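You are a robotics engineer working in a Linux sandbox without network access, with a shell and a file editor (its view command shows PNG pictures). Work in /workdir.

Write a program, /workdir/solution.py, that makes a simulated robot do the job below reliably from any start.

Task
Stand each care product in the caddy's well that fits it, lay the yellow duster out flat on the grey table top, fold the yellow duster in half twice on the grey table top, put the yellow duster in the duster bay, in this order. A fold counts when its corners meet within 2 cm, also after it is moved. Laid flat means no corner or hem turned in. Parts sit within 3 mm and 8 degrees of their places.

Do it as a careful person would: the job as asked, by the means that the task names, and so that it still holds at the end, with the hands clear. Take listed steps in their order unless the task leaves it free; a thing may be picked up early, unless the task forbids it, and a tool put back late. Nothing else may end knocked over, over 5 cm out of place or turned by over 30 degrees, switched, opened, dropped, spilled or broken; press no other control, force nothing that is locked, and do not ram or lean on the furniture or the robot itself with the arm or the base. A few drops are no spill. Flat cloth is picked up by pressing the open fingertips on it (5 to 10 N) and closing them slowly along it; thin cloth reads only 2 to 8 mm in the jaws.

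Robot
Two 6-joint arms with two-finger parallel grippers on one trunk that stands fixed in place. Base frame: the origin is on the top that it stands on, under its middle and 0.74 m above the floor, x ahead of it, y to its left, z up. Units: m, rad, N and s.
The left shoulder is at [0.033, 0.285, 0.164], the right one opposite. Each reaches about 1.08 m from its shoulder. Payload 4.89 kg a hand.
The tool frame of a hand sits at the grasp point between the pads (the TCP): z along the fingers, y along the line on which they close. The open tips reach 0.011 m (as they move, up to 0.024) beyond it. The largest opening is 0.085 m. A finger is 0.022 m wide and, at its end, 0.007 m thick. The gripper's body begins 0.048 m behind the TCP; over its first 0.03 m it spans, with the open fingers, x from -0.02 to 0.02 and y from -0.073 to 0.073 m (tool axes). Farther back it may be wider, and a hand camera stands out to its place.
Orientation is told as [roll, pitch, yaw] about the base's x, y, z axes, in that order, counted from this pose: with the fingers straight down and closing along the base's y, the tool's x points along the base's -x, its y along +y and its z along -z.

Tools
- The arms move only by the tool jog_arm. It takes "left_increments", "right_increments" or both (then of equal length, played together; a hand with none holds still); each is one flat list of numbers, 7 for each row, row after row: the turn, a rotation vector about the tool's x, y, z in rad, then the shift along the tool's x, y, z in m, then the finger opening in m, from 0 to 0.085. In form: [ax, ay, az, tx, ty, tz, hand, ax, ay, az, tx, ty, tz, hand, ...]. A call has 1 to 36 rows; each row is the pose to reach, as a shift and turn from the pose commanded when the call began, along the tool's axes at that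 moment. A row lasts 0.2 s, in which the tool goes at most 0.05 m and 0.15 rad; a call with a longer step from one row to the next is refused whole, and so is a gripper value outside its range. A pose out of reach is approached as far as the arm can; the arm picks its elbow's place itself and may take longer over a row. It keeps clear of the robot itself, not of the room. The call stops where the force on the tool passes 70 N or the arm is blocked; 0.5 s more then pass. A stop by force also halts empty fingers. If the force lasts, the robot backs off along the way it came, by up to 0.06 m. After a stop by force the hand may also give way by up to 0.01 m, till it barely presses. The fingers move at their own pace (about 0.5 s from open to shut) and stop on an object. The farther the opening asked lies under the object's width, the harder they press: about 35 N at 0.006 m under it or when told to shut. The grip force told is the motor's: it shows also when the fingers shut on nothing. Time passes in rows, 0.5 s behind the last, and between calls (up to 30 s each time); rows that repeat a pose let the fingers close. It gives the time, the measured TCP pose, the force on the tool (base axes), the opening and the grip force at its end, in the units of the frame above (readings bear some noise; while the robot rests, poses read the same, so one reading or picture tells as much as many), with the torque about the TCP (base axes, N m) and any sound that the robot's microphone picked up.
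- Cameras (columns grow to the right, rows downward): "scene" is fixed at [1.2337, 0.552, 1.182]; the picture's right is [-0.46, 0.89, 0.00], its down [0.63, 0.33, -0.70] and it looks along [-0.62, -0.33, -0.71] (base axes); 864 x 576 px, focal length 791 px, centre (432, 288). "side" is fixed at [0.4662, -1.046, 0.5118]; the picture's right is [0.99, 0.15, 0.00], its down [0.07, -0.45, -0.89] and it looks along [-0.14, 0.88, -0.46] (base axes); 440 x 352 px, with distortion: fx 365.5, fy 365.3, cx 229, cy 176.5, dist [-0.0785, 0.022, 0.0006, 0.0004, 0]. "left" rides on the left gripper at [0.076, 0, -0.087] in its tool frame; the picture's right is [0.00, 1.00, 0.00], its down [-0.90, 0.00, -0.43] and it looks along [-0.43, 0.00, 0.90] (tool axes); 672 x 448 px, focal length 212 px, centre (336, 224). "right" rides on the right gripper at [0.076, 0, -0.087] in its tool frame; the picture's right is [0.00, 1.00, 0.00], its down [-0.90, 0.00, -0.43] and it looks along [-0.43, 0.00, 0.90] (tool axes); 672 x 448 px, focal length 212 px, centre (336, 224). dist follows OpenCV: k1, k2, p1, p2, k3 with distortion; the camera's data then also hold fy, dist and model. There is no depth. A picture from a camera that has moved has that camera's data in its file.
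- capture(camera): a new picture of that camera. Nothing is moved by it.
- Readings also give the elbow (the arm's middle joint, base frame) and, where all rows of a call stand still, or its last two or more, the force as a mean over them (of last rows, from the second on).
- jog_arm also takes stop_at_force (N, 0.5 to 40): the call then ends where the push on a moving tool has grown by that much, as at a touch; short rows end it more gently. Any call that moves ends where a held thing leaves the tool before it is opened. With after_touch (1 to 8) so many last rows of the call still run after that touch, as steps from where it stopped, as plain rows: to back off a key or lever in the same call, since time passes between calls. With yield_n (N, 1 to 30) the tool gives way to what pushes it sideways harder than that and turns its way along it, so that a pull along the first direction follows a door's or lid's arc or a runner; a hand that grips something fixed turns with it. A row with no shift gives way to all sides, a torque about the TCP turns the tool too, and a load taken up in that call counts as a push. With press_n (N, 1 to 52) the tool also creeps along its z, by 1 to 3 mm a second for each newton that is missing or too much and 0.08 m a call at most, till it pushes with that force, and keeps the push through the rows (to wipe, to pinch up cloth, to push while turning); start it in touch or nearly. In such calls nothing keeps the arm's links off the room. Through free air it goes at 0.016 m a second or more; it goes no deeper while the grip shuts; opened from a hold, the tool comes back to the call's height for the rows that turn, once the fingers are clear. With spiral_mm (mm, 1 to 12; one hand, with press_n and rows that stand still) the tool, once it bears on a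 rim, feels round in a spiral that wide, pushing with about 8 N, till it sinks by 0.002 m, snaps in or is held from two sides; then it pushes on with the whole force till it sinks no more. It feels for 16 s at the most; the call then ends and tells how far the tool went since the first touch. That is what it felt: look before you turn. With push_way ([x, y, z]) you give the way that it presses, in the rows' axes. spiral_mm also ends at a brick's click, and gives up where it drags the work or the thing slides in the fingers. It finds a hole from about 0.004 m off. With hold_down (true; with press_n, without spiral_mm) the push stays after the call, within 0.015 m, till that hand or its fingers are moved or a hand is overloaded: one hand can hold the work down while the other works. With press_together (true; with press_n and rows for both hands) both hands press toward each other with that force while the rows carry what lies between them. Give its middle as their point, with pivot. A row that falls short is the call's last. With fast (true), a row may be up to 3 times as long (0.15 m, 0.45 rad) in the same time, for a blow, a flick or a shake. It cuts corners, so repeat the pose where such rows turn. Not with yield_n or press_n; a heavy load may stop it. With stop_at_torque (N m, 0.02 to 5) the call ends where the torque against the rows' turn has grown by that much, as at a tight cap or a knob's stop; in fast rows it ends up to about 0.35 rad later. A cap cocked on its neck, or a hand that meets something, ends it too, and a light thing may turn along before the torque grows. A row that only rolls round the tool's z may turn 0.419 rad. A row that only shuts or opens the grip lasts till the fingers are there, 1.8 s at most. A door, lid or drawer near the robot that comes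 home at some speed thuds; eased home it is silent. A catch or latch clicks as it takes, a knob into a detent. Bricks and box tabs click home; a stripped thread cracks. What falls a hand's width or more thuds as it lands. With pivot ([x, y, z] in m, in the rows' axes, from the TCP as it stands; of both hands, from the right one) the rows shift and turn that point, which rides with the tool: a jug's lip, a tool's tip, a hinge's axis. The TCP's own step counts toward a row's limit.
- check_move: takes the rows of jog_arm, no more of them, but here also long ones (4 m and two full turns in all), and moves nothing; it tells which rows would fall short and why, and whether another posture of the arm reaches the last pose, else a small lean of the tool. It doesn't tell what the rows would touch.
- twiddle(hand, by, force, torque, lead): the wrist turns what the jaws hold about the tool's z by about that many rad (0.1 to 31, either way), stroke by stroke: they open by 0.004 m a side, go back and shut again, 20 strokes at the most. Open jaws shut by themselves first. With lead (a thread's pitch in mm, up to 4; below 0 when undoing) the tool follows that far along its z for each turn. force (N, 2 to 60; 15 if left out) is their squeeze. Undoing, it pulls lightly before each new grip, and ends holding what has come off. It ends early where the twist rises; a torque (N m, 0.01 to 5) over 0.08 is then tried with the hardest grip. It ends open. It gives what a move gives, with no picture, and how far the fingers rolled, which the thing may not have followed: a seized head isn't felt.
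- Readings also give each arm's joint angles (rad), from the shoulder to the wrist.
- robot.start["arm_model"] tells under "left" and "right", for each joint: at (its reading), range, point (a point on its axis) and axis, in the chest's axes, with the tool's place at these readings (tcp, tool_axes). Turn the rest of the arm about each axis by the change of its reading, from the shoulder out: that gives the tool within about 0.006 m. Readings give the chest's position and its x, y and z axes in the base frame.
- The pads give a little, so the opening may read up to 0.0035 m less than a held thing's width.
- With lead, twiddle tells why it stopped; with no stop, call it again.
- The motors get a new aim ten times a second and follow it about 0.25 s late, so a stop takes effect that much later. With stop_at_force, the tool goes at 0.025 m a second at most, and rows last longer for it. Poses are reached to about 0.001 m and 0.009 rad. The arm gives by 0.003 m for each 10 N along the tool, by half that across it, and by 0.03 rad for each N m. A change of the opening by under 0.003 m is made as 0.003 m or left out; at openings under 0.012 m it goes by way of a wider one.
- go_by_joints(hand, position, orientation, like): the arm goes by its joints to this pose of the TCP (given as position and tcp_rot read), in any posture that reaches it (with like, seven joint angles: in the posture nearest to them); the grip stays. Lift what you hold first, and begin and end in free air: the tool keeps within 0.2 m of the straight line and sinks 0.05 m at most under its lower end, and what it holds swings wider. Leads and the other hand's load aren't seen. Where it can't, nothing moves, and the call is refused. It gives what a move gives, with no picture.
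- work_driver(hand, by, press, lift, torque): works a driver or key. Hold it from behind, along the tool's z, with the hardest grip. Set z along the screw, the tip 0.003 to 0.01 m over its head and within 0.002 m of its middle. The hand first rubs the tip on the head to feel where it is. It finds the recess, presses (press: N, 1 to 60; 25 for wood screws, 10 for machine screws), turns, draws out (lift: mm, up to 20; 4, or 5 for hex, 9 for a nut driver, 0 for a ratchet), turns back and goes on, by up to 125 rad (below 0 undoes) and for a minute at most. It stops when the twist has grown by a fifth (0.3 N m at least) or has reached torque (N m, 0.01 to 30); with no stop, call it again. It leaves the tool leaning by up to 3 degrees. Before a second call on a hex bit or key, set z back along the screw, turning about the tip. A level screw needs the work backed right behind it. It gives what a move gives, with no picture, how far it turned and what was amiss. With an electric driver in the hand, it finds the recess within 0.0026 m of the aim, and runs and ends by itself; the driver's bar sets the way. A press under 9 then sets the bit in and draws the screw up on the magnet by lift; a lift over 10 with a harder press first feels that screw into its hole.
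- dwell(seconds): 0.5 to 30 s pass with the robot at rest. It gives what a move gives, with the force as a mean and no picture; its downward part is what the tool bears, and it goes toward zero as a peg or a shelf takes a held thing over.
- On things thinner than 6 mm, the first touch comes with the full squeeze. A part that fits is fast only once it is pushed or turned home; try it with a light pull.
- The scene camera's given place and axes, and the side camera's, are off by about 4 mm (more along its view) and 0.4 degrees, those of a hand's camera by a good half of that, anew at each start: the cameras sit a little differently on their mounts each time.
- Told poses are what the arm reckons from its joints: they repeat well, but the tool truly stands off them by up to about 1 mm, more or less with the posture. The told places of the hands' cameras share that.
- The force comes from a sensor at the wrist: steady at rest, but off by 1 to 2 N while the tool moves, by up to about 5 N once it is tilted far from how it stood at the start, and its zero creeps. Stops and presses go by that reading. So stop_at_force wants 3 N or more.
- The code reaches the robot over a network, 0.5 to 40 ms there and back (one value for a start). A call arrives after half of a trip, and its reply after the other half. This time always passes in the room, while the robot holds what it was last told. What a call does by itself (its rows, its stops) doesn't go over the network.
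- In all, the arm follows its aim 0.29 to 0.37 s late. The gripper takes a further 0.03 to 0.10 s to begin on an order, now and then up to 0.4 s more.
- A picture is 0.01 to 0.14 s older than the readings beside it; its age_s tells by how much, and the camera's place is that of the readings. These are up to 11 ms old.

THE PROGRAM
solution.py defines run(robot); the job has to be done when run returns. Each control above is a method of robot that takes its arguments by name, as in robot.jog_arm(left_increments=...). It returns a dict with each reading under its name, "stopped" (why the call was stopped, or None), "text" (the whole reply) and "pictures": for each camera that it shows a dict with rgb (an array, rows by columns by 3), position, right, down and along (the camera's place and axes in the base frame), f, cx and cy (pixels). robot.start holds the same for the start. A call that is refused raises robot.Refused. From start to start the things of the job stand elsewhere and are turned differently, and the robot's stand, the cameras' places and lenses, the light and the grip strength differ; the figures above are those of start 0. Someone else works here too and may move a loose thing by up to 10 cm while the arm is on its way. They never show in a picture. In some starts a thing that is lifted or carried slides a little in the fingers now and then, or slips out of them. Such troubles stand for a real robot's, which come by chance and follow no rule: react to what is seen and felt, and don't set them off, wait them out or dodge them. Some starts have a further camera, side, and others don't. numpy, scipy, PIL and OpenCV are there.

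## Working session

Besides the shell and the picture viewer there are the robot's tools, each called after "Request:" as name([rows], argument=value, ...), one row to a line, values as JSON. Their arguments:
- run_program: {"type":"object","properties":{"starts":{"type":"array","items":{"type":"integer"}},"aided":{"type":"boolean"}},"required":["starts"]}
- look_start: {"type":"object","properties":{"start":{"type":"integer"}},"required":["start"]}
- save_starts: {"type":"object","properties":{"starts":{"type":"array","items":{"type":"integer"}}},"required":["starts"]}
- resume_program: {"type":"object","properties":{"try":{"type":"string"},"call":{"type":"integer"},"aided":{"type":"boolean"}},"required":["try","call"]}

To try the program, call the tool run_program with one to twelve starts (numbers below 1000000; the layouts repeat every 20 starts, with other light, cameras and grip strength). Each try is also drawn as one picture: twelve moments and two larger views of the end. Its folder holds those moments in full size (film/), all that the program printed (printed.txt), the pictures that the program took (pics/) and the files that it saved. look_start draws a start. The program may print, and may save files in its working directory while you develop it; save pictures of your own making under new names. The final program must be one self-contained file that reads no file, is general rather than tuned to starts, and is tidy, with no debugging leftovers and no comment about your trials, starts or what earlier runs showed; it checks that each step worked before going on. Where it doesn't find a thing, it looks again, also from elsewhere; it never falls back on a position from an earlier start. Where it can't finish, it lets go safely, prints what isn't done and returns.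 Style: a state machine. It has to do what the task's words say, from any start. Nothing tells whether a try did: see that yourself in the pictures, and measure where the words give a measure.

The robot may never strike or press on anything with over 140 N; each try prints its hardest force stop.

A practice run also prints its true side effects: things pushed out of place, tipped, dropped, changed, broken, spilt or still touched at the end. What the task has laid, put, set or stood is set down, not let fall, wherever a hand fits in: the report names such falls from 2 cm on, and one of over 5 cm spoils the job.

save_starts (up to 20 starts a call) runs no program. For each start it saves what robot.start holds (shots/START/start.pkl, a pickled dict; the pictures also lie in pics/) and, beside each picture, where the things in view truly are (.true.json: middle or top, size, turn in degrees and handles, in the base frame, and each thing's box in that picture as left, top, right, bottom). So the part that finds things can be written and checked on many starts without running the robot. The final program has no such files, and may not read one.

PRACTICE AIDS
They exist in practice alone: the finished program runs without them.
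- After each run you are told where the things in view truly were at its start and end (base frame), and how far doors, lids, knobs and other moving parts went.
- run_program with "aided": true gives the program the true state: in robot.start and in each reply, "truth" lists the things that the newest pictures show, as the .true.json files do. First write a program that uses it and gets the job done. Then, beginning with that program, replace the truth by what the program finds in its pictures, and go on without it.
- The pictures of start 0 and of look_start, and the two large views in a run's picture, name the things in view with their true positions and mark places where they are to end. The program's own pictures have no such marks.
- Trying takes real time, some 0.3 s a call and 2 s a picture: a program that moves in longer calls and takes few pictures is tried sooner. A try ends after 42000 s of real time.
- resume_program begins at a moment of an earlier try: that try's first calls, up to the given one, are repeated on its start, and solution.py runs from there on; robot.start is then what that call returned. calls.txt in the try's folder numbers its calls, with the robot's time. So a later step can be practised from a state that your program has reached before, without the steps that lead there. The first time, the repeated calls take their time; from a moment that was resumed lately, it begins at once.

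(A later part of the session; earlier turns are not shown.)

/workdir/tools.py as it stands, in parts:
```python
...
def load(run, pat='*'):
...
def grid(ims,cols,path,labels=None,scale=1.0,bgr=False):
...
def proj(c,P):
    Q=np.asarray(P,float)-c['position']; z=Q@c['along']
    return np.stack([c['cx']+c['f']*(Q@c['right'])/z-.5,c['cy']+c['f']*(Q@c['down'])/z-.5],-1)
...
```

Request:
run_program(starts=[0,6], aided=true)

```text
start 0: the program ran to its end; ended at 37 s after 19 calls; force stops 0; side effects: none; picture: runs/003_start0/film.png
truly, at the start (base frame, m): oak oil bottle middle [0.355, -0.363, 0.053], turned -158.0 degrees; touch-up paint pot middle [0.231, -0.355, 0.03], turned -159.0 degrees; wax brush middle [0.225, -0.197, 0.053], turned 57.0 degrees; scratch pen middle [0.351, -0.144, 0.038], turned 113.0 degrees; beeswax tin middle [0.482, -0.249, 0.022], turned -26.0 degrees; glue bottle middle [0.417, -0.144, 0.044], turned -76.0 degrees; wax filler stick middle [0.134, -0.262, 0.03], turned 102.0 degrees; yellow duster middle [0.344, 0.078, 0.017], its own corners [[0.361, -0.015, 0.001], [0.313, 0.087, 0.001], [0.383, 0.188, 0.001], [0.458, 0.049, 0.001]], 32% lying open; grey table top top [0.25, 0.05, 0.0], turned 90.0 degrees; duster bay top [0.442, 0.38, 0.006], turned 90.0 degrees; oak caddy middle [0.385, 0.38, 0.017], turned 90.0 degrees
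truly, at the end (base frame, m): oak oil bottle middle [0.355, -0.363, 0.053], turned -158.0 degrees; touch-up paint pot middle [0.231, -0.355, 0.03], turned -159.0 degrees; wax brush middle [0.225, -0.197, 0.053], turned 57.0 degrees; scratch pen middle [0.351, -0.144, 0.038], turned 113.0 degrees; beeswax tin middle [0.482, -0.249, 0.022], turned -26.0 degrees; glue bottle middle [0.417, -0.144, 0.044], turned -76.0 degrees; wax filler stick middle [0.134, -0.262, 0.03], turned 102.0 degrees; yellow duster middle [0.327, 0.086, 0.009], its own corners [[0.329, -0.004, 0.001], [0.486, 0.119, 0.001], [0.378, 0.069, 0.001], [0.136, 0.054, 0.001]], 48% lying open; grey table top top [0.25, 0.05, 0.0], turned 90.0 degrees; duster bay top [0.442, 0.38, 0.006], turned 90.0 degrees; oak caddy middle [0.385, 0.38, 0.017], turned 90.0 degrees
oint angles: [0.515, 0.354, 0.0, 2.07, 2.424, 1.573, 1.836]
left_elbow: [0.1849, 0.341, 0.563]
right_position: [0.4497, -0.2721, 0.2999]
right_tcp_rot: [0.0, 0.0, 0.0]
right_wrist_force: [-0.3, -0.1, -0.6]
right_mean force: [-0.21, -0.18, -0.58]
right_wrist_torque: [0.01, -0.02, 0.0]
right_width: 0.0853
right_gripper_force: 0.3
right_joint angles: [0.035, -0.227, 0.0, 1.89, 1.663, 1.571, 0.037]
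right_elbow: [-0.0359, -0.4159, 0.5781]
left joints allow a turn about the tool's z of: [4.887, -1.222]
chest position: [0.0001, -0.0001, 0.164]
chest axes: [[1.0, 0.0, 0.0001], [0.0, 1.0, 0.0], [-0.0001, 0.0, 1.0]] 66.8061170578003
cap 2 left pinched real=1.8
jog n=2 t=15.4 real=12.1 None ('left', [0.4579, 0.0499, 0.0974], [-0.1, 0.2, 0.0], 0.0027, 4.4) []
cap 3 left lift real=1.4
jog n=11 t=18.4 real=33.7 None ('left', [0.3994, 0.0785, 0.55], [-0.2, 0.2, -0.2], 0.0027, 4.9) ('right', [0.4498, -0.2217, 0.2504], [-0.4, -0.2, -0.4], 0.0853, 0.1) []
cap 4 left hang real=1.7
cap 5 scene hang real=2.2
{'name': 'yellow duster', 'centre': [0.418, 0.077, 0.322], 'corners': [[0.501, 0.031, 0.21], [0.371, 0.15, 0.186], [0.359, 0.046, 0.241], [0.48, 0.002, 0.233]], 'top_z': 0.538, 'own_corners': [[0.425, 0.018, 0.259], [0.436, 0.106, 0.108], [0.391, 0.074, 0.25], [0.406, 0.072, 0.515]], 'lies_open': 0.15}
jog n=14 t=21.9 real=47.7 None ('right', [0.4208, -0.1418, 0.2701], [-1.5, -1.5, -0.1], 0.0853, 0.0) []
cap 6 right hang real=1.8
{'name': 'yellow duster', 'centre': [0.415, 0.081, 0.321], 'corners': [[0.483, 0.078, 0.187], [0.366, 0.153, 0.196], [0.339, 0.045, 0.247], [0.479, 0.011, 0.224]], 'top_z': 0.538, 'own_corners': [[0.4, 0.034, 0.255], [0.444, 0.113, 0.109], [0.393, 0.088, 0.25], [0.406, 0.072, 0.515]], 'lies_open': 0.16}
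jog n=14 t=25.6 real=42.3 None ('right', [0.4499, -0.2721, 0.3004], [-0.9, -0.3, -0.4], 0.0853, 0.0) []
jog n=33 t=32.9 real=84.0 None ('left', [0.1495, 0.0765, 0.0399], [0.4, 0.3, 0.8], 0.0027, 4.9) []
jog n=1 t=34.4 real=17.7 None ('left', [0.1496, 0.0765, 0.0399], [0.3, 0.1, 0.7], 0.0504, 0.1) []
jog n=8 t=36.7 real=8.9 None ('left', [0.3807, 0.0783, 0.3003], [-0.2, 0.0, -0.1], 0.0853, 0.1) []
cap 7 left laid real=1.3
cap 8 scene laid real=1.4
{'name': 'yellow duster', 'centre': [0.327, 0.086, 0.009], 'corners': [[0.45, 0.015, 0.014], [0.504, 0.164, 0.001], [0.14, 0.094, 0.011], [0.136, 0.054, 0.001]], 'top_z': 0.039, 'own_corners': [[0.329, -0.004, 0.001], [0.486, 0.119, 0.001], [0.378, 0.069, 0.001], [0.136, 0.054, 0.001]], 'lies_open': 0.48}

start 6: the program ran to its end; ended at 32 s after 19 calls; force stops 0; side effects: none; picture: runs/003_start6/film.png
truly, at the start (base frame, m): oak oil bottle middle [0.444, -0.329, 0.053], turned -136.0 degrees; touch-up paint pot middle [0.146, -0.545, 0.03], turned 138.0 degrees; wax brush middle [0.313, -0.429, 0.053], turned 87.0 degrees; scratch pen middle [0.32, -0.254, 0.038], turned 112.0 degrees; beeswax tin middle [0.476, -0.518, 0.022], turned -129.0 degrees; glue bottle middle [0.46, -0.42, 0.044], turned -55.0 degrees; wax filler stick middle [0.262, -0.314, 0.03], turned -49.0 degrees; yellow duster middle [0.33, -0.073, 0.017], its own corners [[0.364, -0.161, 0.001], [0.283, -0.088, 0.001], [0.336, 0.046, 0.001], [0.435, -0.114, 0.001]], 33% lying open; grey table top top [0.25, -0.1, 0.0], turned 90.0 degrees; duster bay top [0.442, 0.23, 0.006], turned 90.0 degrees; oak caddy middle [0.385, 0.23, 0.017], turned 90.0 degrees
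truly, at the end (base frame, m): oak oil bottle middle [0.444, -0.329, 0.053], turned -136.0 degrees; touch-up paint pot middle [0.146, -0.545, 0.03], turned 138.0 degrees; wax brush middle [0.313, -0.429, 0.053], turned 87.0 degrees; scratch pen middle [0.32, -0.254, 0.038], turned 112.0 degrees; beeswax tin middle [0.476, -0.518, 0.022], turned -129.0 degrees; glue bottle middle [0.46, -0.42, 0.044], turned -55.0 degrees; wax filler stick middle [0.262, -0.314, 0.03], turned -49.0 degrees; yellow duster middle [0.335, -0.062, 0.01], its own corners [[0.333, -0.029, 0.001], [0.534, -0.007, 0.001], [0.436, -0.136, 0.001], [0.155, -0.086, 0.002]], 42% lying open; grey table top top [0.25, -0.1, 0.0], turned 90.0 degrees; duster bay top [0.442, 0.23, 0.006], turned 90.0 degrees; oak caddy middle [0.385, 0.23, 0.017], turned 90.0 degrees
2, 0.0, 1.737, 2.288, 1.571, 1.965]
left_elbow: [0.216, 0.26, 0.5261]
right_position: [0.45, -0.4223, 0.2995]
right_tcp_rot: [0.0, -0.002, -0.002]
right_wrist_force: [0.2, -0.2, 0.4]
right_mean force: [0.11, -0.17, 0.53]
right_wrist_torque: [0.03, 0.02, 0.01]
right_width: 0.0851
right_gripper_force: 0.0
right_joint angles: [-0.358, -0.298, 0.0, 1.943, 1.644, 1.571, -0.356]
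right_elbow: [-0.0549, -0.37, 0.5701]
left joints allow a turn about the tool's z of: [4.887, -1.047]
chest position: [-0.0001, 0.0001, 0.164]
chest axes: [[1.0, 0.0, 0.0001], [0.0, 1.0, 0.0], [-0.0001, 0.0, 1.0]] 32.43433380126953
cap 2 left pinched real=1.2
jog n=2 t=10.9 real=10.8 None ('left', [0.4346, -0.1135, 0.0977], [0.0, -0.2, 0.4], 0.0022, 30.3) []
cap 3 left lift real=1.3
jog n=11 t=13.9 real=33.1 None ('left', [0.398, -0.0735, 0.5497], [-0.3, -0.8, 0.4], 0.0022, 30.3) ('right', [0.4493, -0.3736, 0.2504], [0.2, 0.0, 0.4], 0.0851, 0.0) []
cap 4 left hang real=2.0
cap 5 scene hang real=1.7
{'name': 'yellow duster', 'centre': [0.414, -0.075, 0.326], 'corners': [[0.507, -0.064, 0.225], [0.485, -0.02, 0.188], [0.29, -0.056, 0.262], [0.362, -0.147, 0.232]], 'top_z': 0.539, 'own_corners': [[0.29, -0.056, 0.262], [0.423, -0.021, 0.116], [0.397, -0.073, 0.262], [0.403, -0.08, 0.515]], 'lies_open': 0.14}
jog n=14 t=17.4 real=39.9 None ('right', [0.421, -0.2928, 0.2705], [-1.7, -1.7, 1.1], 0.0851, 0.0) []
cap 6 right hang real=2.2
{'name': 'yellow duster', 'centre': [0.419, -0.072, 0.326], 'corners': [[0.502, -0.108, 0.244], [0.498, -0.026, 0.188], [0.303, -0.028, 0.262], [0.353, -0.133, 0.23]], 'top_z': 0.539, 'own_corners': [[0.303, -0.028, 0.262], [0.436, -0.018, 0.116], [0.403, -0.086, 0.26], [0.403, -0.08, 0.514]], 'lies_open': 0.15}
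jog n=14 t=20.8 real=43.0 None ('right', [0.4501, -0.4224, 0.2997], [0.0, 0.3, -0.3], 0.0851, 0.1) []
jog n=33 t=28.1 real=81.3 None ('left', [0.1483, -0.074, 0.0405], [0.6, 0.1, 1.0], 0.0022, 30.0) []
jog n=1 t=29.3 real=10.9 None ('left', [0.1484, -0.074, 0.0406], [0.4, -0.1, 0.9], 0.05, 0.1) []
jog n=8 t=31.5 real=9.1 None ('left', [0.3797, -0.0727, 0.2998], [0.1, -0.2, 0.2], 0.0851, 0.0) []
cap 7 left laid real=1.3
cap 8 scene laid real=1.3
{'name': 'yellow duster', 'centre': [0.335, -0.062, 0.01], 'corners': [[0.534, -0.007, 0.001], [0.472, 0.047, 0.007], [0.133, -0.063, 0.001], [0.167, -0.101, 0.016]], 'top_z': 0.03, 'own_corners': [[0.333, -0.029, 0.001], [0.534, -0.007, 0.001], [0.436, -0.136, 0.001], [0.155, -0.086, 0.002]], 'lies_open': 0.42}
```

```bash
cd /workdir; ls runs; cut -c1-400 runs/*_start6/printed.txt | grep -v "joint\|chest\|elbow"
```

```text
002_start0
003_start0
003_start6
{'name': 'yellow duster', 'centre': [0.33, -0.073, 0.017], 'corners': [[0.435, -0.114, 0.001], [0.382, 0.064, 0.01], [0.311, 0.084, 0.005], [0.305, -0.182, 0.001]], 'top_z': 0.065, 'own_corners': [[0.364, -0.161, 0.001], [0.283, -0.088, 0.001], [0.336, 0.046, 0.001], [0.435, -0.114, 0.001]], 'lies_open': 0.33}
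jog n=12 t=3.1 real=11.2 None ('right', [0.4492, -0.4229, 0.2994], [0.0, -0.1, 0.3], 0.0851, 0.0) ('left', [0.4354, -0.1135, 0.2502], [0.2, 0.0, 0.1], 0.04, 0.2) []
jog n=6 t=4.9 real=5.9 None ('left', [0.4121, -0.1048, 0.0319], [0.5, -0.5, 0.6], 0.04, 0.3) []
cap 1 left pre real=1.5
jog n=1 t=6.2 real=8.0 stopped in row 1 (left hand): the force on the tool changed by as much as was asked; the commanded pose now lies on the row's line, as far along as the tool got ('left', [0.4122, -0.1046, 0.0243], [0.4, -0.1, 1.9], 0.0403, 0.7) []
time: 9.9
left_position: [0.4121, -0.1051, 0.0257]
left_tcp_rot: [0.002, 0.0, 1.199]
left_wrist_force: [-1.1, 0.9, 7.7]
left_mean force: [-0.66, 0.35, 7.01]
left_wrist_torque: [0.08, 0.09, 0.0]
left_width: 0.0022
left_gripper_force: 29.6
right_position: [0.45, -0.4223, 0.2995]
right_tcp_rot: [0.0, -0.002, -0.002]
right_wrist_force: [0.2, -0.2, 0.4]
right_mean force: [0.11, -0.17, 0.53]
right_wrist_torque: [0.03, 0.02, 0.01]
right_width: 0.0851
right_gripper_force: 0.0
cap 2 left pinched real=1.2
jog n=2 t=10.9 real=10.8 None ('left', [0.4346, -0.1135, 0.0977], [0.0, -0.2, 0.4], 0.0022, 30.3) []
cap 3 left lift real=1.3
jog n=11 t=13.9 real=33.1 None ('left', [0.398, -0.0735, 0.5497], [-0.3, -0.8, 0.4], 0.0022, 30.3) ('right', [0.4493, -0.3736, 0.2504], [0.2, 0.0, 0.4], 0.0851, 0.0) []
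cap 4 left hang real=2.0
cap 5 scene hang real=1.7
{'name': 'yellow duster', 'centre': [0.414, -0.075, 0.326], 'corners': [[0.507, -0.064, 0.225], [0.485, -0.02, 0.188], [0.29, -0.056, 0.262], [0.362, -0.147, 0.232]], 'top_z': 0.539, 'own_corners': [[0.29, -0.056, 0.262], [0.423, -0.021, 0.116], [0.397, -0.073, 0.262], [0.403, -0.08, 0.515]], 'lies_open': 0.14}
jog n=14 t=17.4 real=39.9 None ('right', [0.421, -0.2928, 0.2705], [-1.7, -1.7, 1.1], 0.0851, 0.0) []
cap 6 right hang real=2.2
{'name': 'yellow duster', 'centre': [0.419, -0.072, 0.326], 'corners': [[0.502, -0.108, 0.244], [0.498, -0.026, 0.188], [0.303, -0.028, 0.262], [0.353, -0.133, 0.23]], 'top_z': 0.539, 'own_corners': [[0.303, -0.028, 0.262], [0.436, -0.018, 0.116], [0.403, -0.086, 0.26], [0.403, -0.08, 0.514]], 'lies_open': 0.15}
jog n=14 t=20.8 real=43.0 None ('right', [0.4501, -0.4224, 0.2997], [0.0, 0.3, -0.3], 0.0851, 0.1) []
jog n=33 t=28.1 real=81.3 None ('left', [0.1483, -0.074, 0.0405], [0.6, 0.1, 1.0], 0.0022, 30.0) []
jog n=1 t=29.3 real=10.9 None ('left', [0.1484, -0.074, 0.0406], [0.4, -0.1, 0.9], 0.05, 0.1) []
jog n=8 t=31.5 real=9.1 None ('left', [0.3797, -0.0727, 0.2998], [0.1, -0.2, 0.2], 0.0851, 0.0) []
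cap 7 left laid real=1.3
cap 8 scene laid real=1.3
{'name': 'yellow duster', 'centre': [0.335, -0.062, 0.01], 'corners': [[0.534, -0.007, 0.001], [0.472, 0.047, 0.007], [0.133, -0.063, 0.001], [0.167, -0.101, 0.016]], 'top_z': 0.03, 'own_corners': [[0.333, -0.029, 0.001], [0.534, -0.007, 0.001], [0.436, -0.136, 0.001], [0.155, -0.086, 0.002]], 'lies_open': 0.42}
```

```bash
cd /workdir; python3 tools.py 003_start0 '*' 0.9 3; cp v/g.png v/g2.png; python3 tools.py 003_start6 '*' 0.9 3; head -20 runs/003_start0/printed.txt | cut -c1-300
```

```text
{'name': 'yellow duster', 'centre': [0.344, 0.078, 0.017], 'corners': [[0.458, 0.049, 0.001], [0.361, 0.235, 0.015], [0.275, 0.039, 0.01], [0.359, -0.046, 0.008]], 'top_z': 0.057, 'own_corners': [[0.361, -0.015, 0.001], [0.313, 0.087, 0.001], [0.383, 0.188, 0.001], [0.458, 0.049, 0.001]], 'lies_open
jog n=10 t=2.9 real=8.3 None ('right', [0.4495, -0.2724, 0.2999], [-0.1, -0.1, -0.6], 0.0853, 0.0) ('left', [0.4584, 0.0488, 0.2501], [0.1, 0.4, 0.1], 0.0399, 0.1) []
jog n=6 t=4.8 real=5.4 None ('left', [0.4333, 0.0556, 0.0324], [0.1, 0.0, 0.3], 0.0399, 0.1) []
cap 1 left pre real=1.5
jog n=1 t=6.2 real=8.7 stopped in row 1 (left hand): the force on the tool changed by as much as was asked; the commanded pose now lies on the row's line, as far along as the tool got ('left', [0.4337, 0.0554, 0.0234], [-0.2, 0.1, 2.1], 0.0403, 0.3) []
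time: 14.3
left_position: [0.4336, 0.0548, 0.0249]
left_tcp_rot: [0.0, -0.002, 1.319]
left_wrist_force: [-1.3, 0.8, 6.4]
left_mean force: [-1.29, 0.48, 7.03]
left_wrist_torque: [-0.06, 0.02, 0.03]
left_width: 0.0027
left_gripper_force: 4.4
left_joint angles: [0.515, 0.354, 0.0, 2.07, 2.424, 1.573, 1.836]
left_elbow: [0.1849, 0.341, 0.563]
right_position: [0.4497, -0.2721, 0.2999]
right_tcp_rot: [0.0, 0.0, 0.0]
right_wrist_force: [-0.3, -0.1, -0.6]
right_mean force: [-0.21, -0.18, -0.58]
right_wrist_torque: [0.01, -0.02, 0.0]
```

View /workdir/v/g2.png

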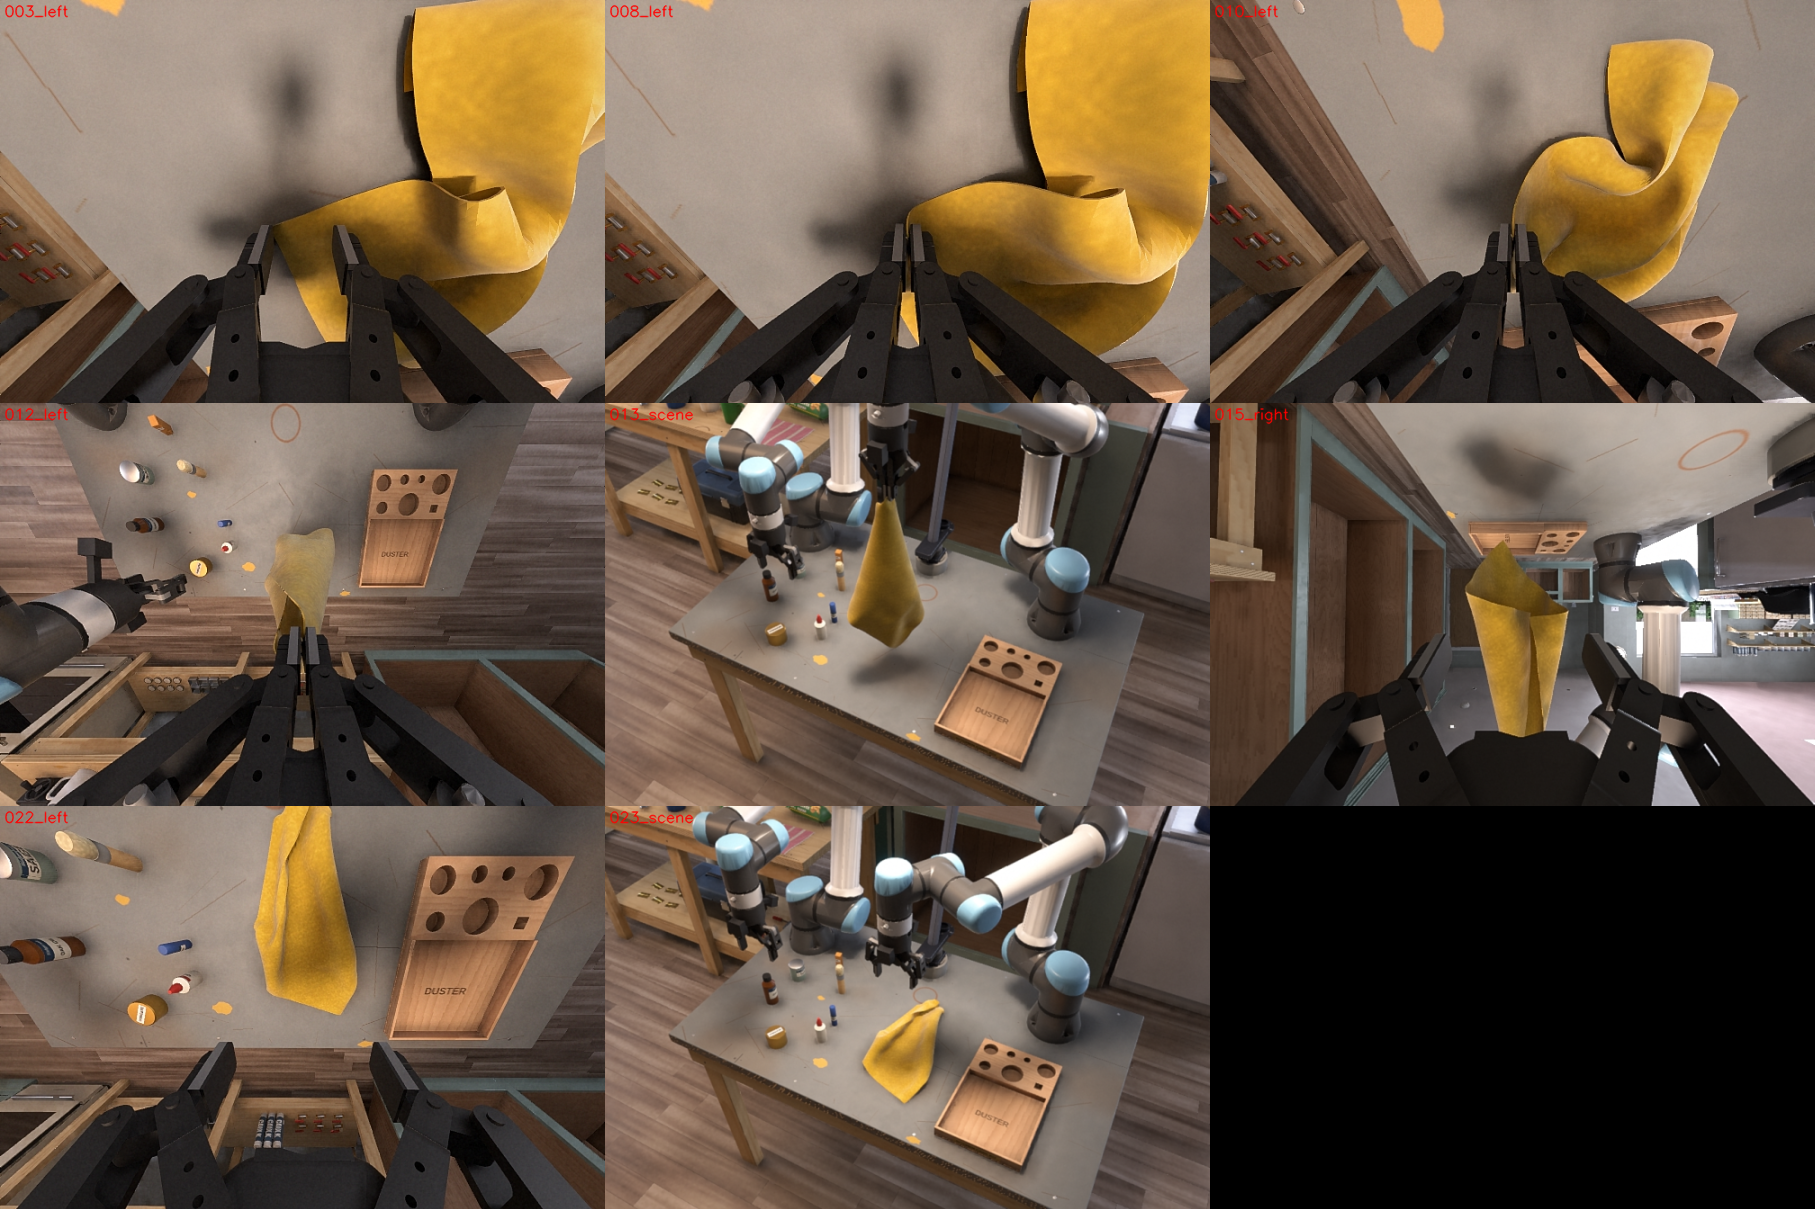

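View /workdir/v/g.png

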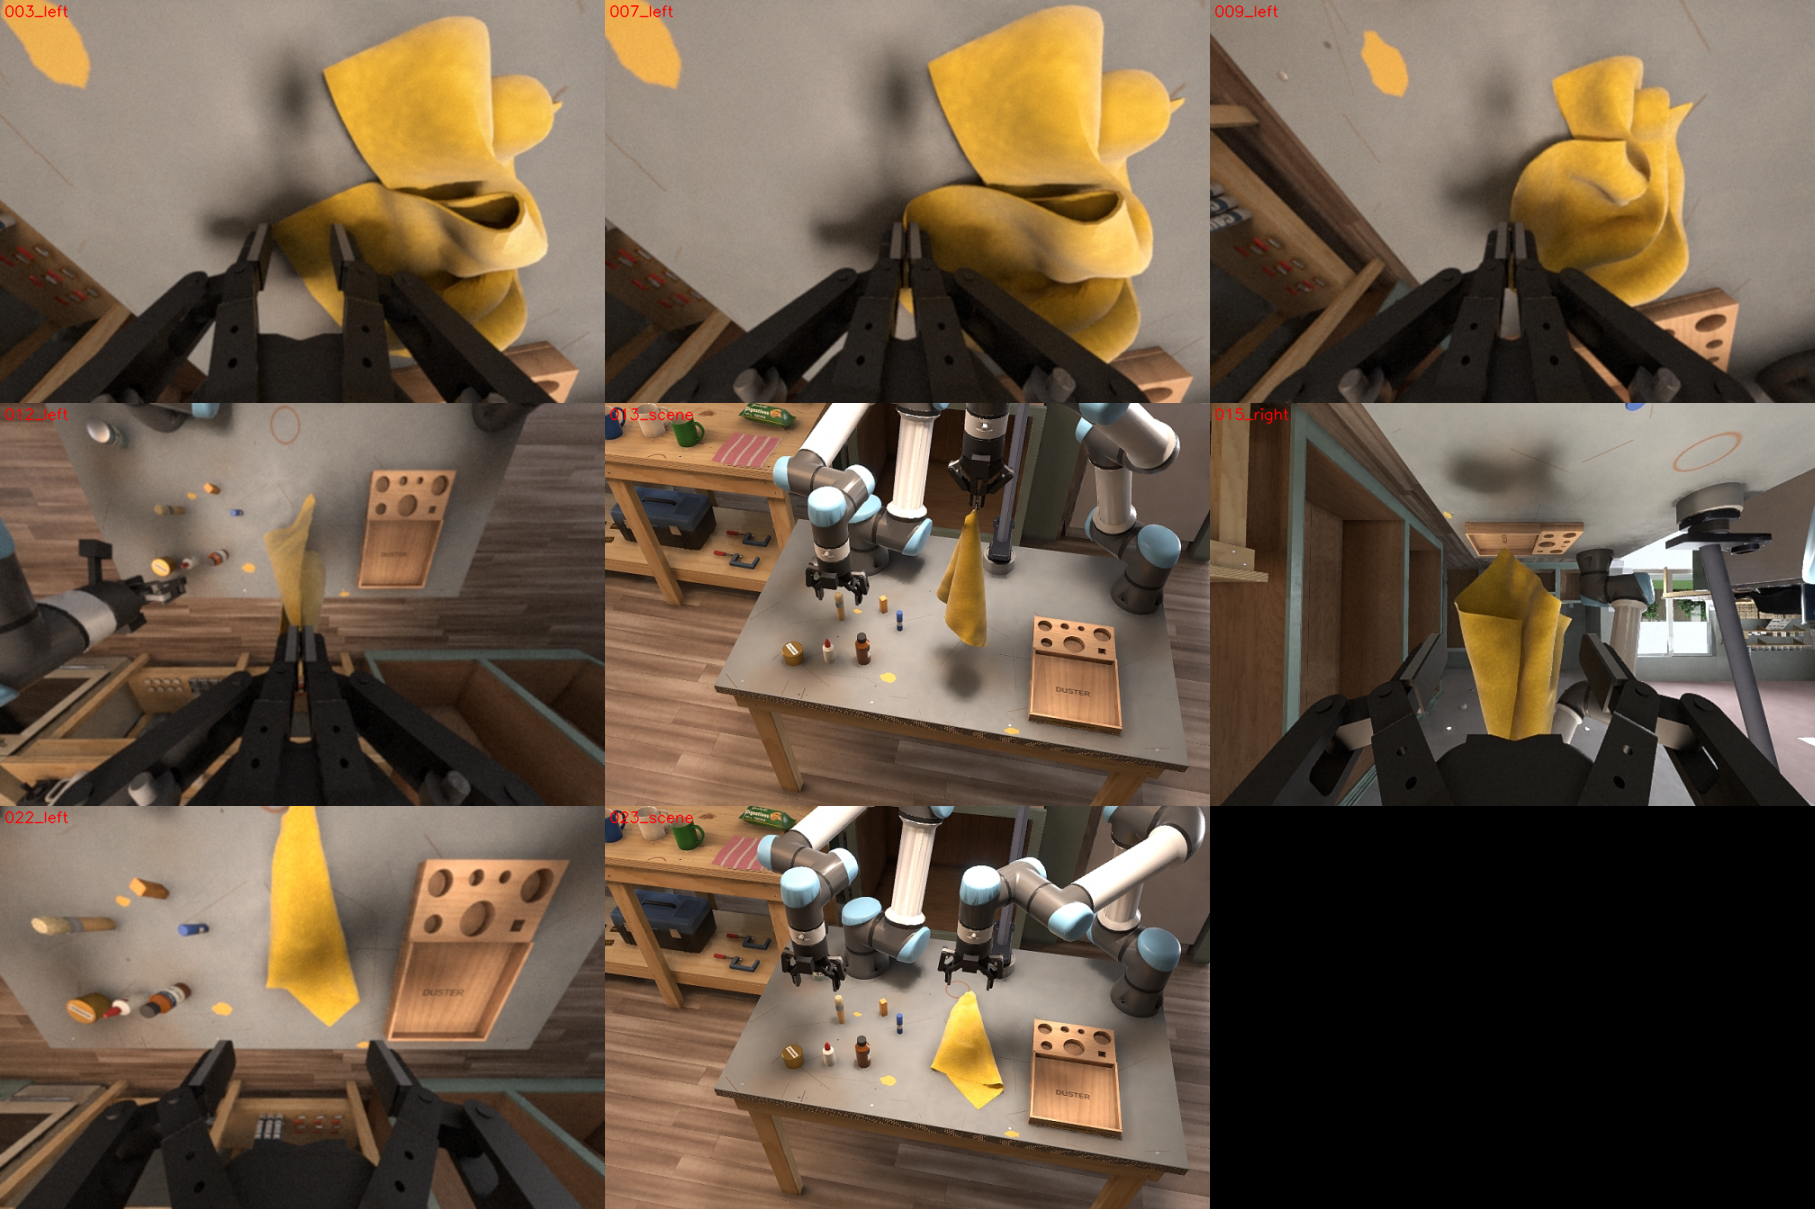

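```bash
cd /workdir; which gcc g++ cc clang; cat runs/003_start0/calls.txt; ls runs/003_start0/film; python3 -c "
from tools import *
import pickle
ims=[]
for i,h in ((3,'left'),(12,'left'),(19,'left'),(17,'right'),(5,'right'),(9,'right')):
    s=pickle.load(open(f'shots/{i}/start.pkl','rb')); c=s['pictures']['scene']
    p=np.array(s[h+'_position']); im=c['rgb'].copy()
    u=proj(c,p+[0,0,.08]).astype(int)
    im=cv2.copyMakeBorder(im,150,150,150,150,cv2.BORDER_CONSTANT)
    crop=cv2.resize(im[u[1]+150-120:u[1]+150+120,u[0]+150-100:u[0]+150+100],None,fx=3,fy=3,interpolation=cv2.INTER_CUBIC)
    crop=(255*(crop/255.)**.6).astype('u1')
    for x in np.arange(-.12,.09,.02):
        for z in np.arange(-.02,.2,.02):
            q=((proj(c,p+[x,0,z])-u+[100,120])*3+1).astype(int); cv2.circle(crop,tuple(q),2 if abs(x)>1e-6 and abs(z)>1e-6 else 3,(0,255,0) if abs(x)>1e-6 and abs(z)>1e-6 else (255,0,0),-1)
    ims.append(crop)
grid(ims,3,'v/g.png')
"
```

```text
1 2.9 s jog_arm
2 4.8 s jog_arm
3 4.8 s capture
4 6.2 s jog_arm
5 14.3 s jog_arm
6 14.3 s capture
7 15.4 s jog_arm
8 15.4 s capture
9 18.4 s jog_arm
10 18.4 s capture
11 18.4 s capture
12 21.9 s jog_arm
13 22.0 s capture
14 25.6 s jog_arm
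15 32.9 s jog_arm
16 34.4 s jog_arm
17 36.7 s jog_arm
18 36.7 s capture
19 36.8 s capture
00_0s.png
01_6s.png
02_6s.png
03_14s.png
04_18s.png
05_18s.png
06_26s.png
07_26s.png
08_33s.png
09_37s.png
10_37s.png
11_37s.pngwhich: no gcc in (/usr/local/sbin:/usr/local/bin:/usr/sbin:/usr/bin:/sbin:/bin)
which: no g++ in (/usr/local/sbin:/usr/local/bin:/usr/sbin:/usr/bin:/sbin:/bin)
which: no cc in (/usr/local/sbin:/usr/local/bin:/usr/sbin:/usr/bin:/sbin:/bin)
which: no clang in (/usr/local/sbin:/usr/local/bin:/usr/sbin:/usr/bin:/sbin:/bin)
```

View /workdir/v/g.png

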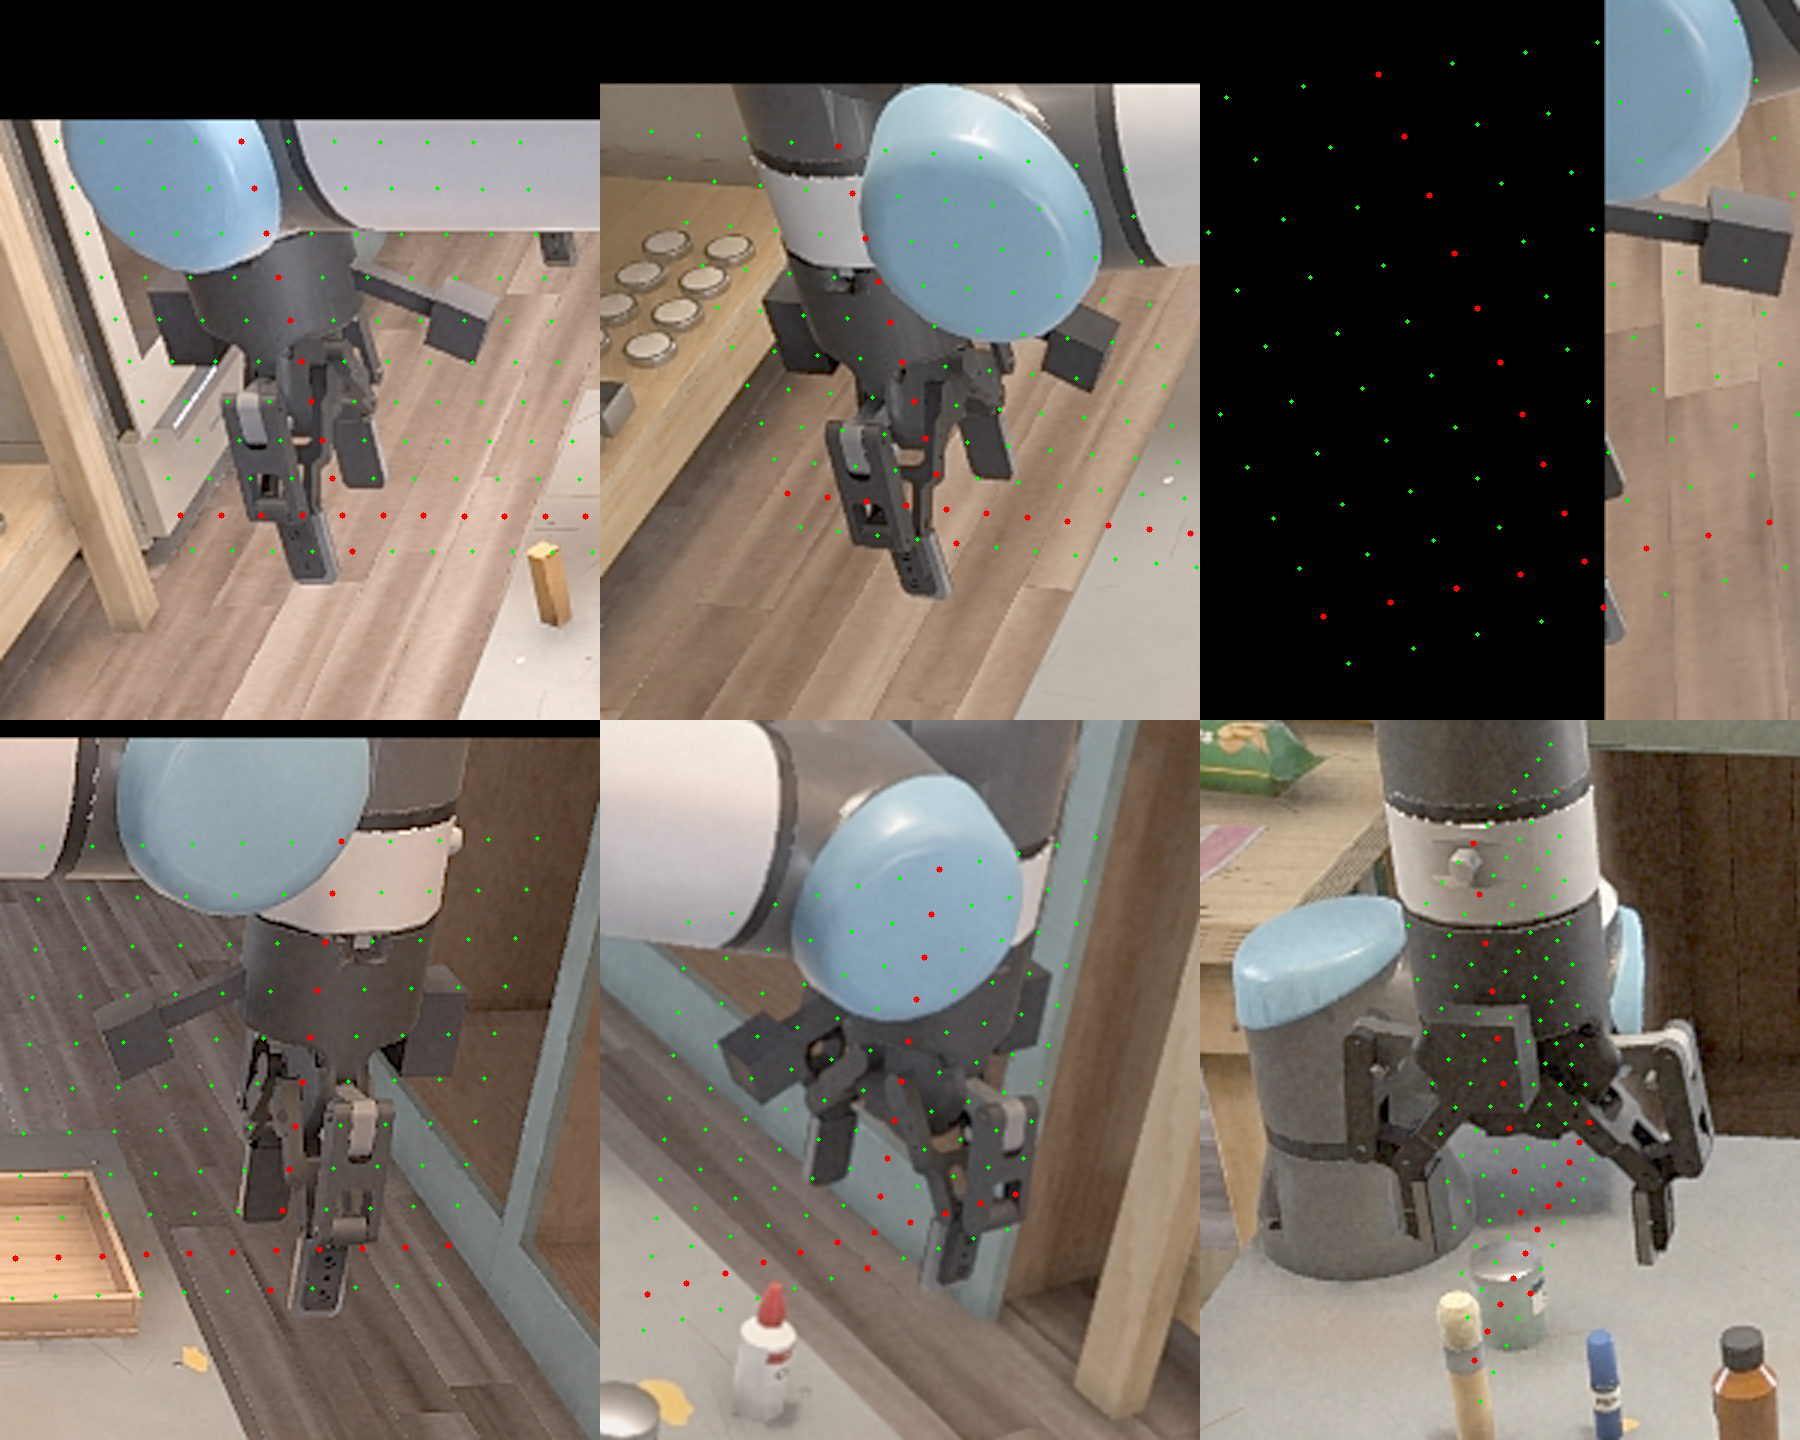

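```bash
cd /workdir; cat > src/00_head.py <<'EOF'
"""Stand seven care products in their wells, then spread, fold and stow a duster.

The job is a state machine (class Job, at the end). Below it lie a model of the
two arms, a motion layer, and the picture analysis for caddy, products and cloth.

A pose is the array [x, y, z, yaw, pitch, roll] of a hand's grasp point in the
base frame. Its yaw is not wrapped: it stays within half a turn of the arm's
heading, so that a straight line between two poses never winds up the wrist.
"""
import itertools
import math
from dataclasses import dataclass

import cv2
import numpy as np
from scipy import ndimage, optimize, signal
from scipy.spatial.transform import Rotation

HANDS = ("left", "right")
OTHER = {"left": "right", "right": "left"}
UP = np.array([0.0, 0.0, 1.0])
OPEN = 0.085


class Trouble(Exception):
    """A step has not worked; the state machine decides how to go on."""


def norm(v):
    return np.linalg.norm(v, axis=-1)


def unit(v):
    v = np.asarray(v, float)
    return v / np.maximum(norm(v), 1e-9)[..., None]


def dot(a, b):
    return (a * b).sum(-1)


def wrap(angle, period=2 * math.pi):
    return (angle + period / 2) % period - period / 2


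def bearing(v):
    v = np.asarray(v)
    return np.arctan2(v[..., 1], v[..., 0])


def direction(angle):
    return np.stack([np.cos(angle), np.sin(angle)], -1)


def across(v):
    """The plane vector v turned left by a right angle."""
    return np.stack([-v[..., 1], v[..., 0]], -1)


def at_height(xy, z):
    xy = np.asarray(xy, float)[..., :2]
    return np.concatenate([xy, np.broadcast_to(z, xy.shape[:-1])[..., None]], -1)


EOF
cat > src/10_arms.py <<'EOF'
# ---------------------------------------------------------------- the arms

UPPER_ARM, FOREARM, WRIST_LINK, TOOL_LENGTH = 0.425, 0.392, 0.1, 0.242
SHOULDER_SIDE, FOREARM_SIDE, WRIST_SIDE = 0.138, 0.007, 0.134
WRIST_TURN = 2.95
FINGERS_DOWN = np.diag([-1.0, 1.0, -1.0])
MAST = [((0.0, 0.0, 0.03), (-0.02, 0.0, 0.09), 3, 0.048),
        ((-0.02, 0.0, 0.10), (-0.16, 0.0, 1.0), 24, 0.028)]


def make_pose(place, yaw=0.0, pitch=0.0, roll=0.0):
    place = np.asarray(place, float)
    parts = np.broadcast_arrays(place[..., 0], place[..., 1], place[..., 2], yaw, pitch, roll)
    return np.stack(parts, -1)


def moved(pose, shift=(0.0, 0.0, 0.0), z=None):
    pose = np.array(pose, float)
    pose[..., :len(shift)] += shift
    if z is not None:
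        pose[..., 2] = z
    return pose


def tool_axes(pose):
    pose = np.asarray(pose, float)
    turn = Rotation.from_euler("ZYX", pose.reshape(-1, 6)[:, 3:]).as_matrix()
    return (turn @ FINGERS_DOWN).reshape(pose.shape[:-1] + (3, 3))


def tip_length(opening):
    """How far the fingertips reach beyond the grasp point."""
    return math.sqrt(0.0571 ** 2 - (opening / 2 - 0.0049) ** 2) - 0.0325


def strung(links):
    """Balls (centres, radii) along links given as (start, end, count, radius)."""
    centres = [np.linspace(a, b, n, axis=-2) for a, b, n, _ in links]
    radii = [np.full(n, r) for _, _, n, r in links]
    return np.concatenate(centres, -2), np.concatenate(radii)


def joined(*balls):
    return np.concatenate([c for c, _ in balls], -2), np.concatenate([r for _, r in balls])


def ball_gap(a, b):
    """The least distance between two sets of balls."""
    (p, r), (q, s) = a, b
    square = dot(p, p)[..., None] + dot(q, q)[..., None, :] - 2 * p @ np.swapaxes(q, -1, -2)
    return (np.sqrt(np.maximum(square, 0)) - r[:, None] - s).min((-1, -2))


def finger_balls(opening):
    """Both fingers with their links, in the tool frame."""
    half, tip = opening / 2, tip_length(opening)
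    knuckle = (0.055 + 0.008 * opening / OPEN, -0.063 - 0.024 * opening / OPEN)
    links = []
    for x, y in itertools.product((-1, 1), repeat=2):
        pad, joint = y * (half + 0.0035), (0.007 * x, y * (half + 0.024), tip - 0.051)
        links += [((0.007 * x, pad, tip - 0.004), (0.007 * x, pad, tip - 0.034), 4, 0.005),
                  ((0.007 * x, y * (half + 0.010), tip - 0.040), joint, 2, 0.009),
                  (joint, (0.007 * x, y * knuckle[0], knuckle[1]), 3, 0.011),
                  ((0.013 * x, y * (half + 0.008), tip - 0.046), (0.013 * x, y * 0.014, -0.075), 3, 0.008)]
    return strung(links)


PALM = strung([((0, -0.028, -0.068), (0, 0.028, -0.068), 3, 0.021),
               ((0, 0, -0.105), (0, 0, -0.20), 4, 0.042),
               ((-0.046, -0.01, -0.092), (-0.046, 0.01, -0.092), 2, 0.022),
               ((0.055, 0, -0.108), (0.080, 0, -0.094), 2, 0.020)])


class Arm:
    """Closed-form kinematics of one arm, elbow up, for one pose or many."""

    def __init__(self, start, hand):
        self.foot = np.add(start["chest position"], start["arm_model"][hand]["point"][0])
        self.inward = -1.0 if hand == "left" else 1.0

    def heading(self, pose):
        wrist = pose[..., :3] - TOOL_LENGTH * tool_axes(pose)[..., 2] - self.foot
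        side = np.arcsin(WRIST_SIDE / np.maximum(norm(wrist[..., :2]), WRIST_SIDE))
        return bearing(wrist) - self.inward * side

    def unwound(self, pose):
        pose = np.array(pose, float)
        heading = self.heading(pose)
        pose[..., 3] = heading + wrap(pose[..., 3] - heading)
        return pose

    def body(self, pose, opening):
        """The arm's parts as balls, and the slack (m) left to its reach and joints."""
        pose = np.asarray(pose, float)
        axes, heading = tool_axes(pose), self.heading(pose)
        fingers = axes[..., 2]
        ahead = at_height(direction(heading), 0.0)
        side = self.inward * np.cross(UP, ahead)
        link = unit(np.cross(fingers, self.inward * side))
        wrist = pose[..., :3] - TOOL_LENGTH * fingers
        bend = wrist - WRIST_LINK * link
        out, high = dot(bend - self.foot, ahead), bend[..., 2] - self.foot[2]
        span = np.hypot(out, high)
        cosine = (UPPER_ARM ** 2 + span ** 2 - FOREARM ** 2) / (2 * UPPER_ARM * np.maximum(span, 1e-3))
        lean = np.arctan2(out, high) - np.arccos(np.clip(cosine, -1, 1))
        foot = np.broadcast_to(self.foot, ahead.shape)
        elbow = foot + UPPER_ARM * (np.sin(lean)[..., None] * ahead + np.cos(lean)[..., None] * UP)
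        end = bend - (WRIST_SIDE - FOREARM_SIDE) * side
        local, radii = joined(finger_balls(opening), PALM)
        slack = np.minimum.reduce([
            UPPER_ARM + FOREARM - 0.006 - span, span - 0.14, 0.2 * (lean + 1.55),
            norm((wrist - self.foot)[..., :2]) - WRIST_SIDE - 0.015,
            0.2 * (WRIST_TURN - np.abs(pose[..., 3] - heading))])
        return {
            "slack": slack,
            "hand": (pose[..., None, :3] + local @ np.swapaxes(axes, -1, -2), radii),
            "wrist": strung([(wrist, wrist - 0.02 * fingers, 2, 0.046),
                             (wrist, bend - 0.02 * link, 4, 0.044),
                             (bend, end - 0.02 * side, 4, 0.044)]),
            "forearm": strung([(end, elbow + FOREARM_SIDE * side, 10, 0.047)]),
            "trunk": strung([(foot - 0.15 * UP, foot - 0.11 * UP, 2, 0.076),
                             (foot - 0.06 * UP, foot + 0.02 * UP, 3, 0.064),
                             (foot, foot + 0.165 * side, 5, 0.064),
                             (foot + SHOULDER_SIDE * side, elbow + SHOULDER_SIDE * side, 11, 0.056),
                             (elbow, elbow + 0.165 * side, 4, 0.064)]),
        }


def whole(body):
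    return joined(*(body[part] for part in ("hand", "wrist", "forearm", "trunk")))


def own_gap(body):
    """The room that an arm keeps from its limits, from itself and from the mast."""
    far = joined(body["hand"], body["wrist"])
    return np.minimum.reduce([body["slack"] + 0.02, ball_gap(far, body["trunk"]),
                              ball_gap(body["hand"], body["forearm"]),
                              ball_gap(whole(body), strung(MAST))])


EOF
python3 - <<'EOF'
exec(open('/workdir/src/00_head.py').read()+open('/workdir/src/10_arms.py').read())
import sys; sys.path.insert(0,'/workdir')
from tools import *
ims=[]
for i in (5,7,8,11):
    s=pickle.load(open(f'/workdir/shots/{i}/start.pkl','rb')); c=s['pictures']['scene']; im=c['rgb'].copy()
    B=[strung(MAST)]
    for h in HANDS:
        a=Arm(s,h); p=make_pose(s[h+'_position'],*s[h+'_tcp_rot'][::-1]); b=a.body(p,.085); B.append(whole(b)); print(own_gap(b), a.heading(p), s[h+'_joint angles'][0], b['trunk'][0][-4], s[h+'_elbow'])
    C,R=joined(*B)
    for q,r in zip(C,R):
        cv2.circle(im,tuple(proj(c,q).round().astype(int)),int(c['f']*r/((q-c['position'])@c['along'])),(0,255,0),1)
    ims.append(im)
grid(ims,2,'/workdir/v/g.png')
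EOF
```

```text
0.07801197561851715 -0.41954043870252555 0.419 [0.16961669 0.37105321 0.57173163] [0.1669, 0.3652, 0.5722]
0.07801197561851649 -0.22868483450897226 -0.229 [-0.02718101 -0.39978478  0.57944472] [-0.026, -0.393, 0.579]
0.07801197561851715 -0.3433718514412113 0.344 [0.14049398 0.39118481 0.58009232] [0.1379, 0.3851, 0.58]
0.07807504881154019 -0.1594892698408671 -0.159 [ 0.00591814 -0.41131672  0.58526834] [0.007, -0.4041, 0.5851]
0.07801197561851649 -0.20271771429988733 0.202 [0.07913271 0.41616744 0.58855091] [0.0781, 0.409, 0.5891]
0.07801197561851649 0.048571770479312354 0.049 [ 0.10515045 -0.41770524  0.58658919] [0.105, -0.411, 0.5871]
0.07801197561851715 -0.3053404787714813 0.305 [0.12929164 0.39815945 0.58284415] [0.1272, 0.3921, 0.583]
0.07801197561851649 -0.40254448779247365 -0.401 [ 0.08658759 -0.43132088  0.58811644] [0.0891, -0.4248, 0.5881]
```

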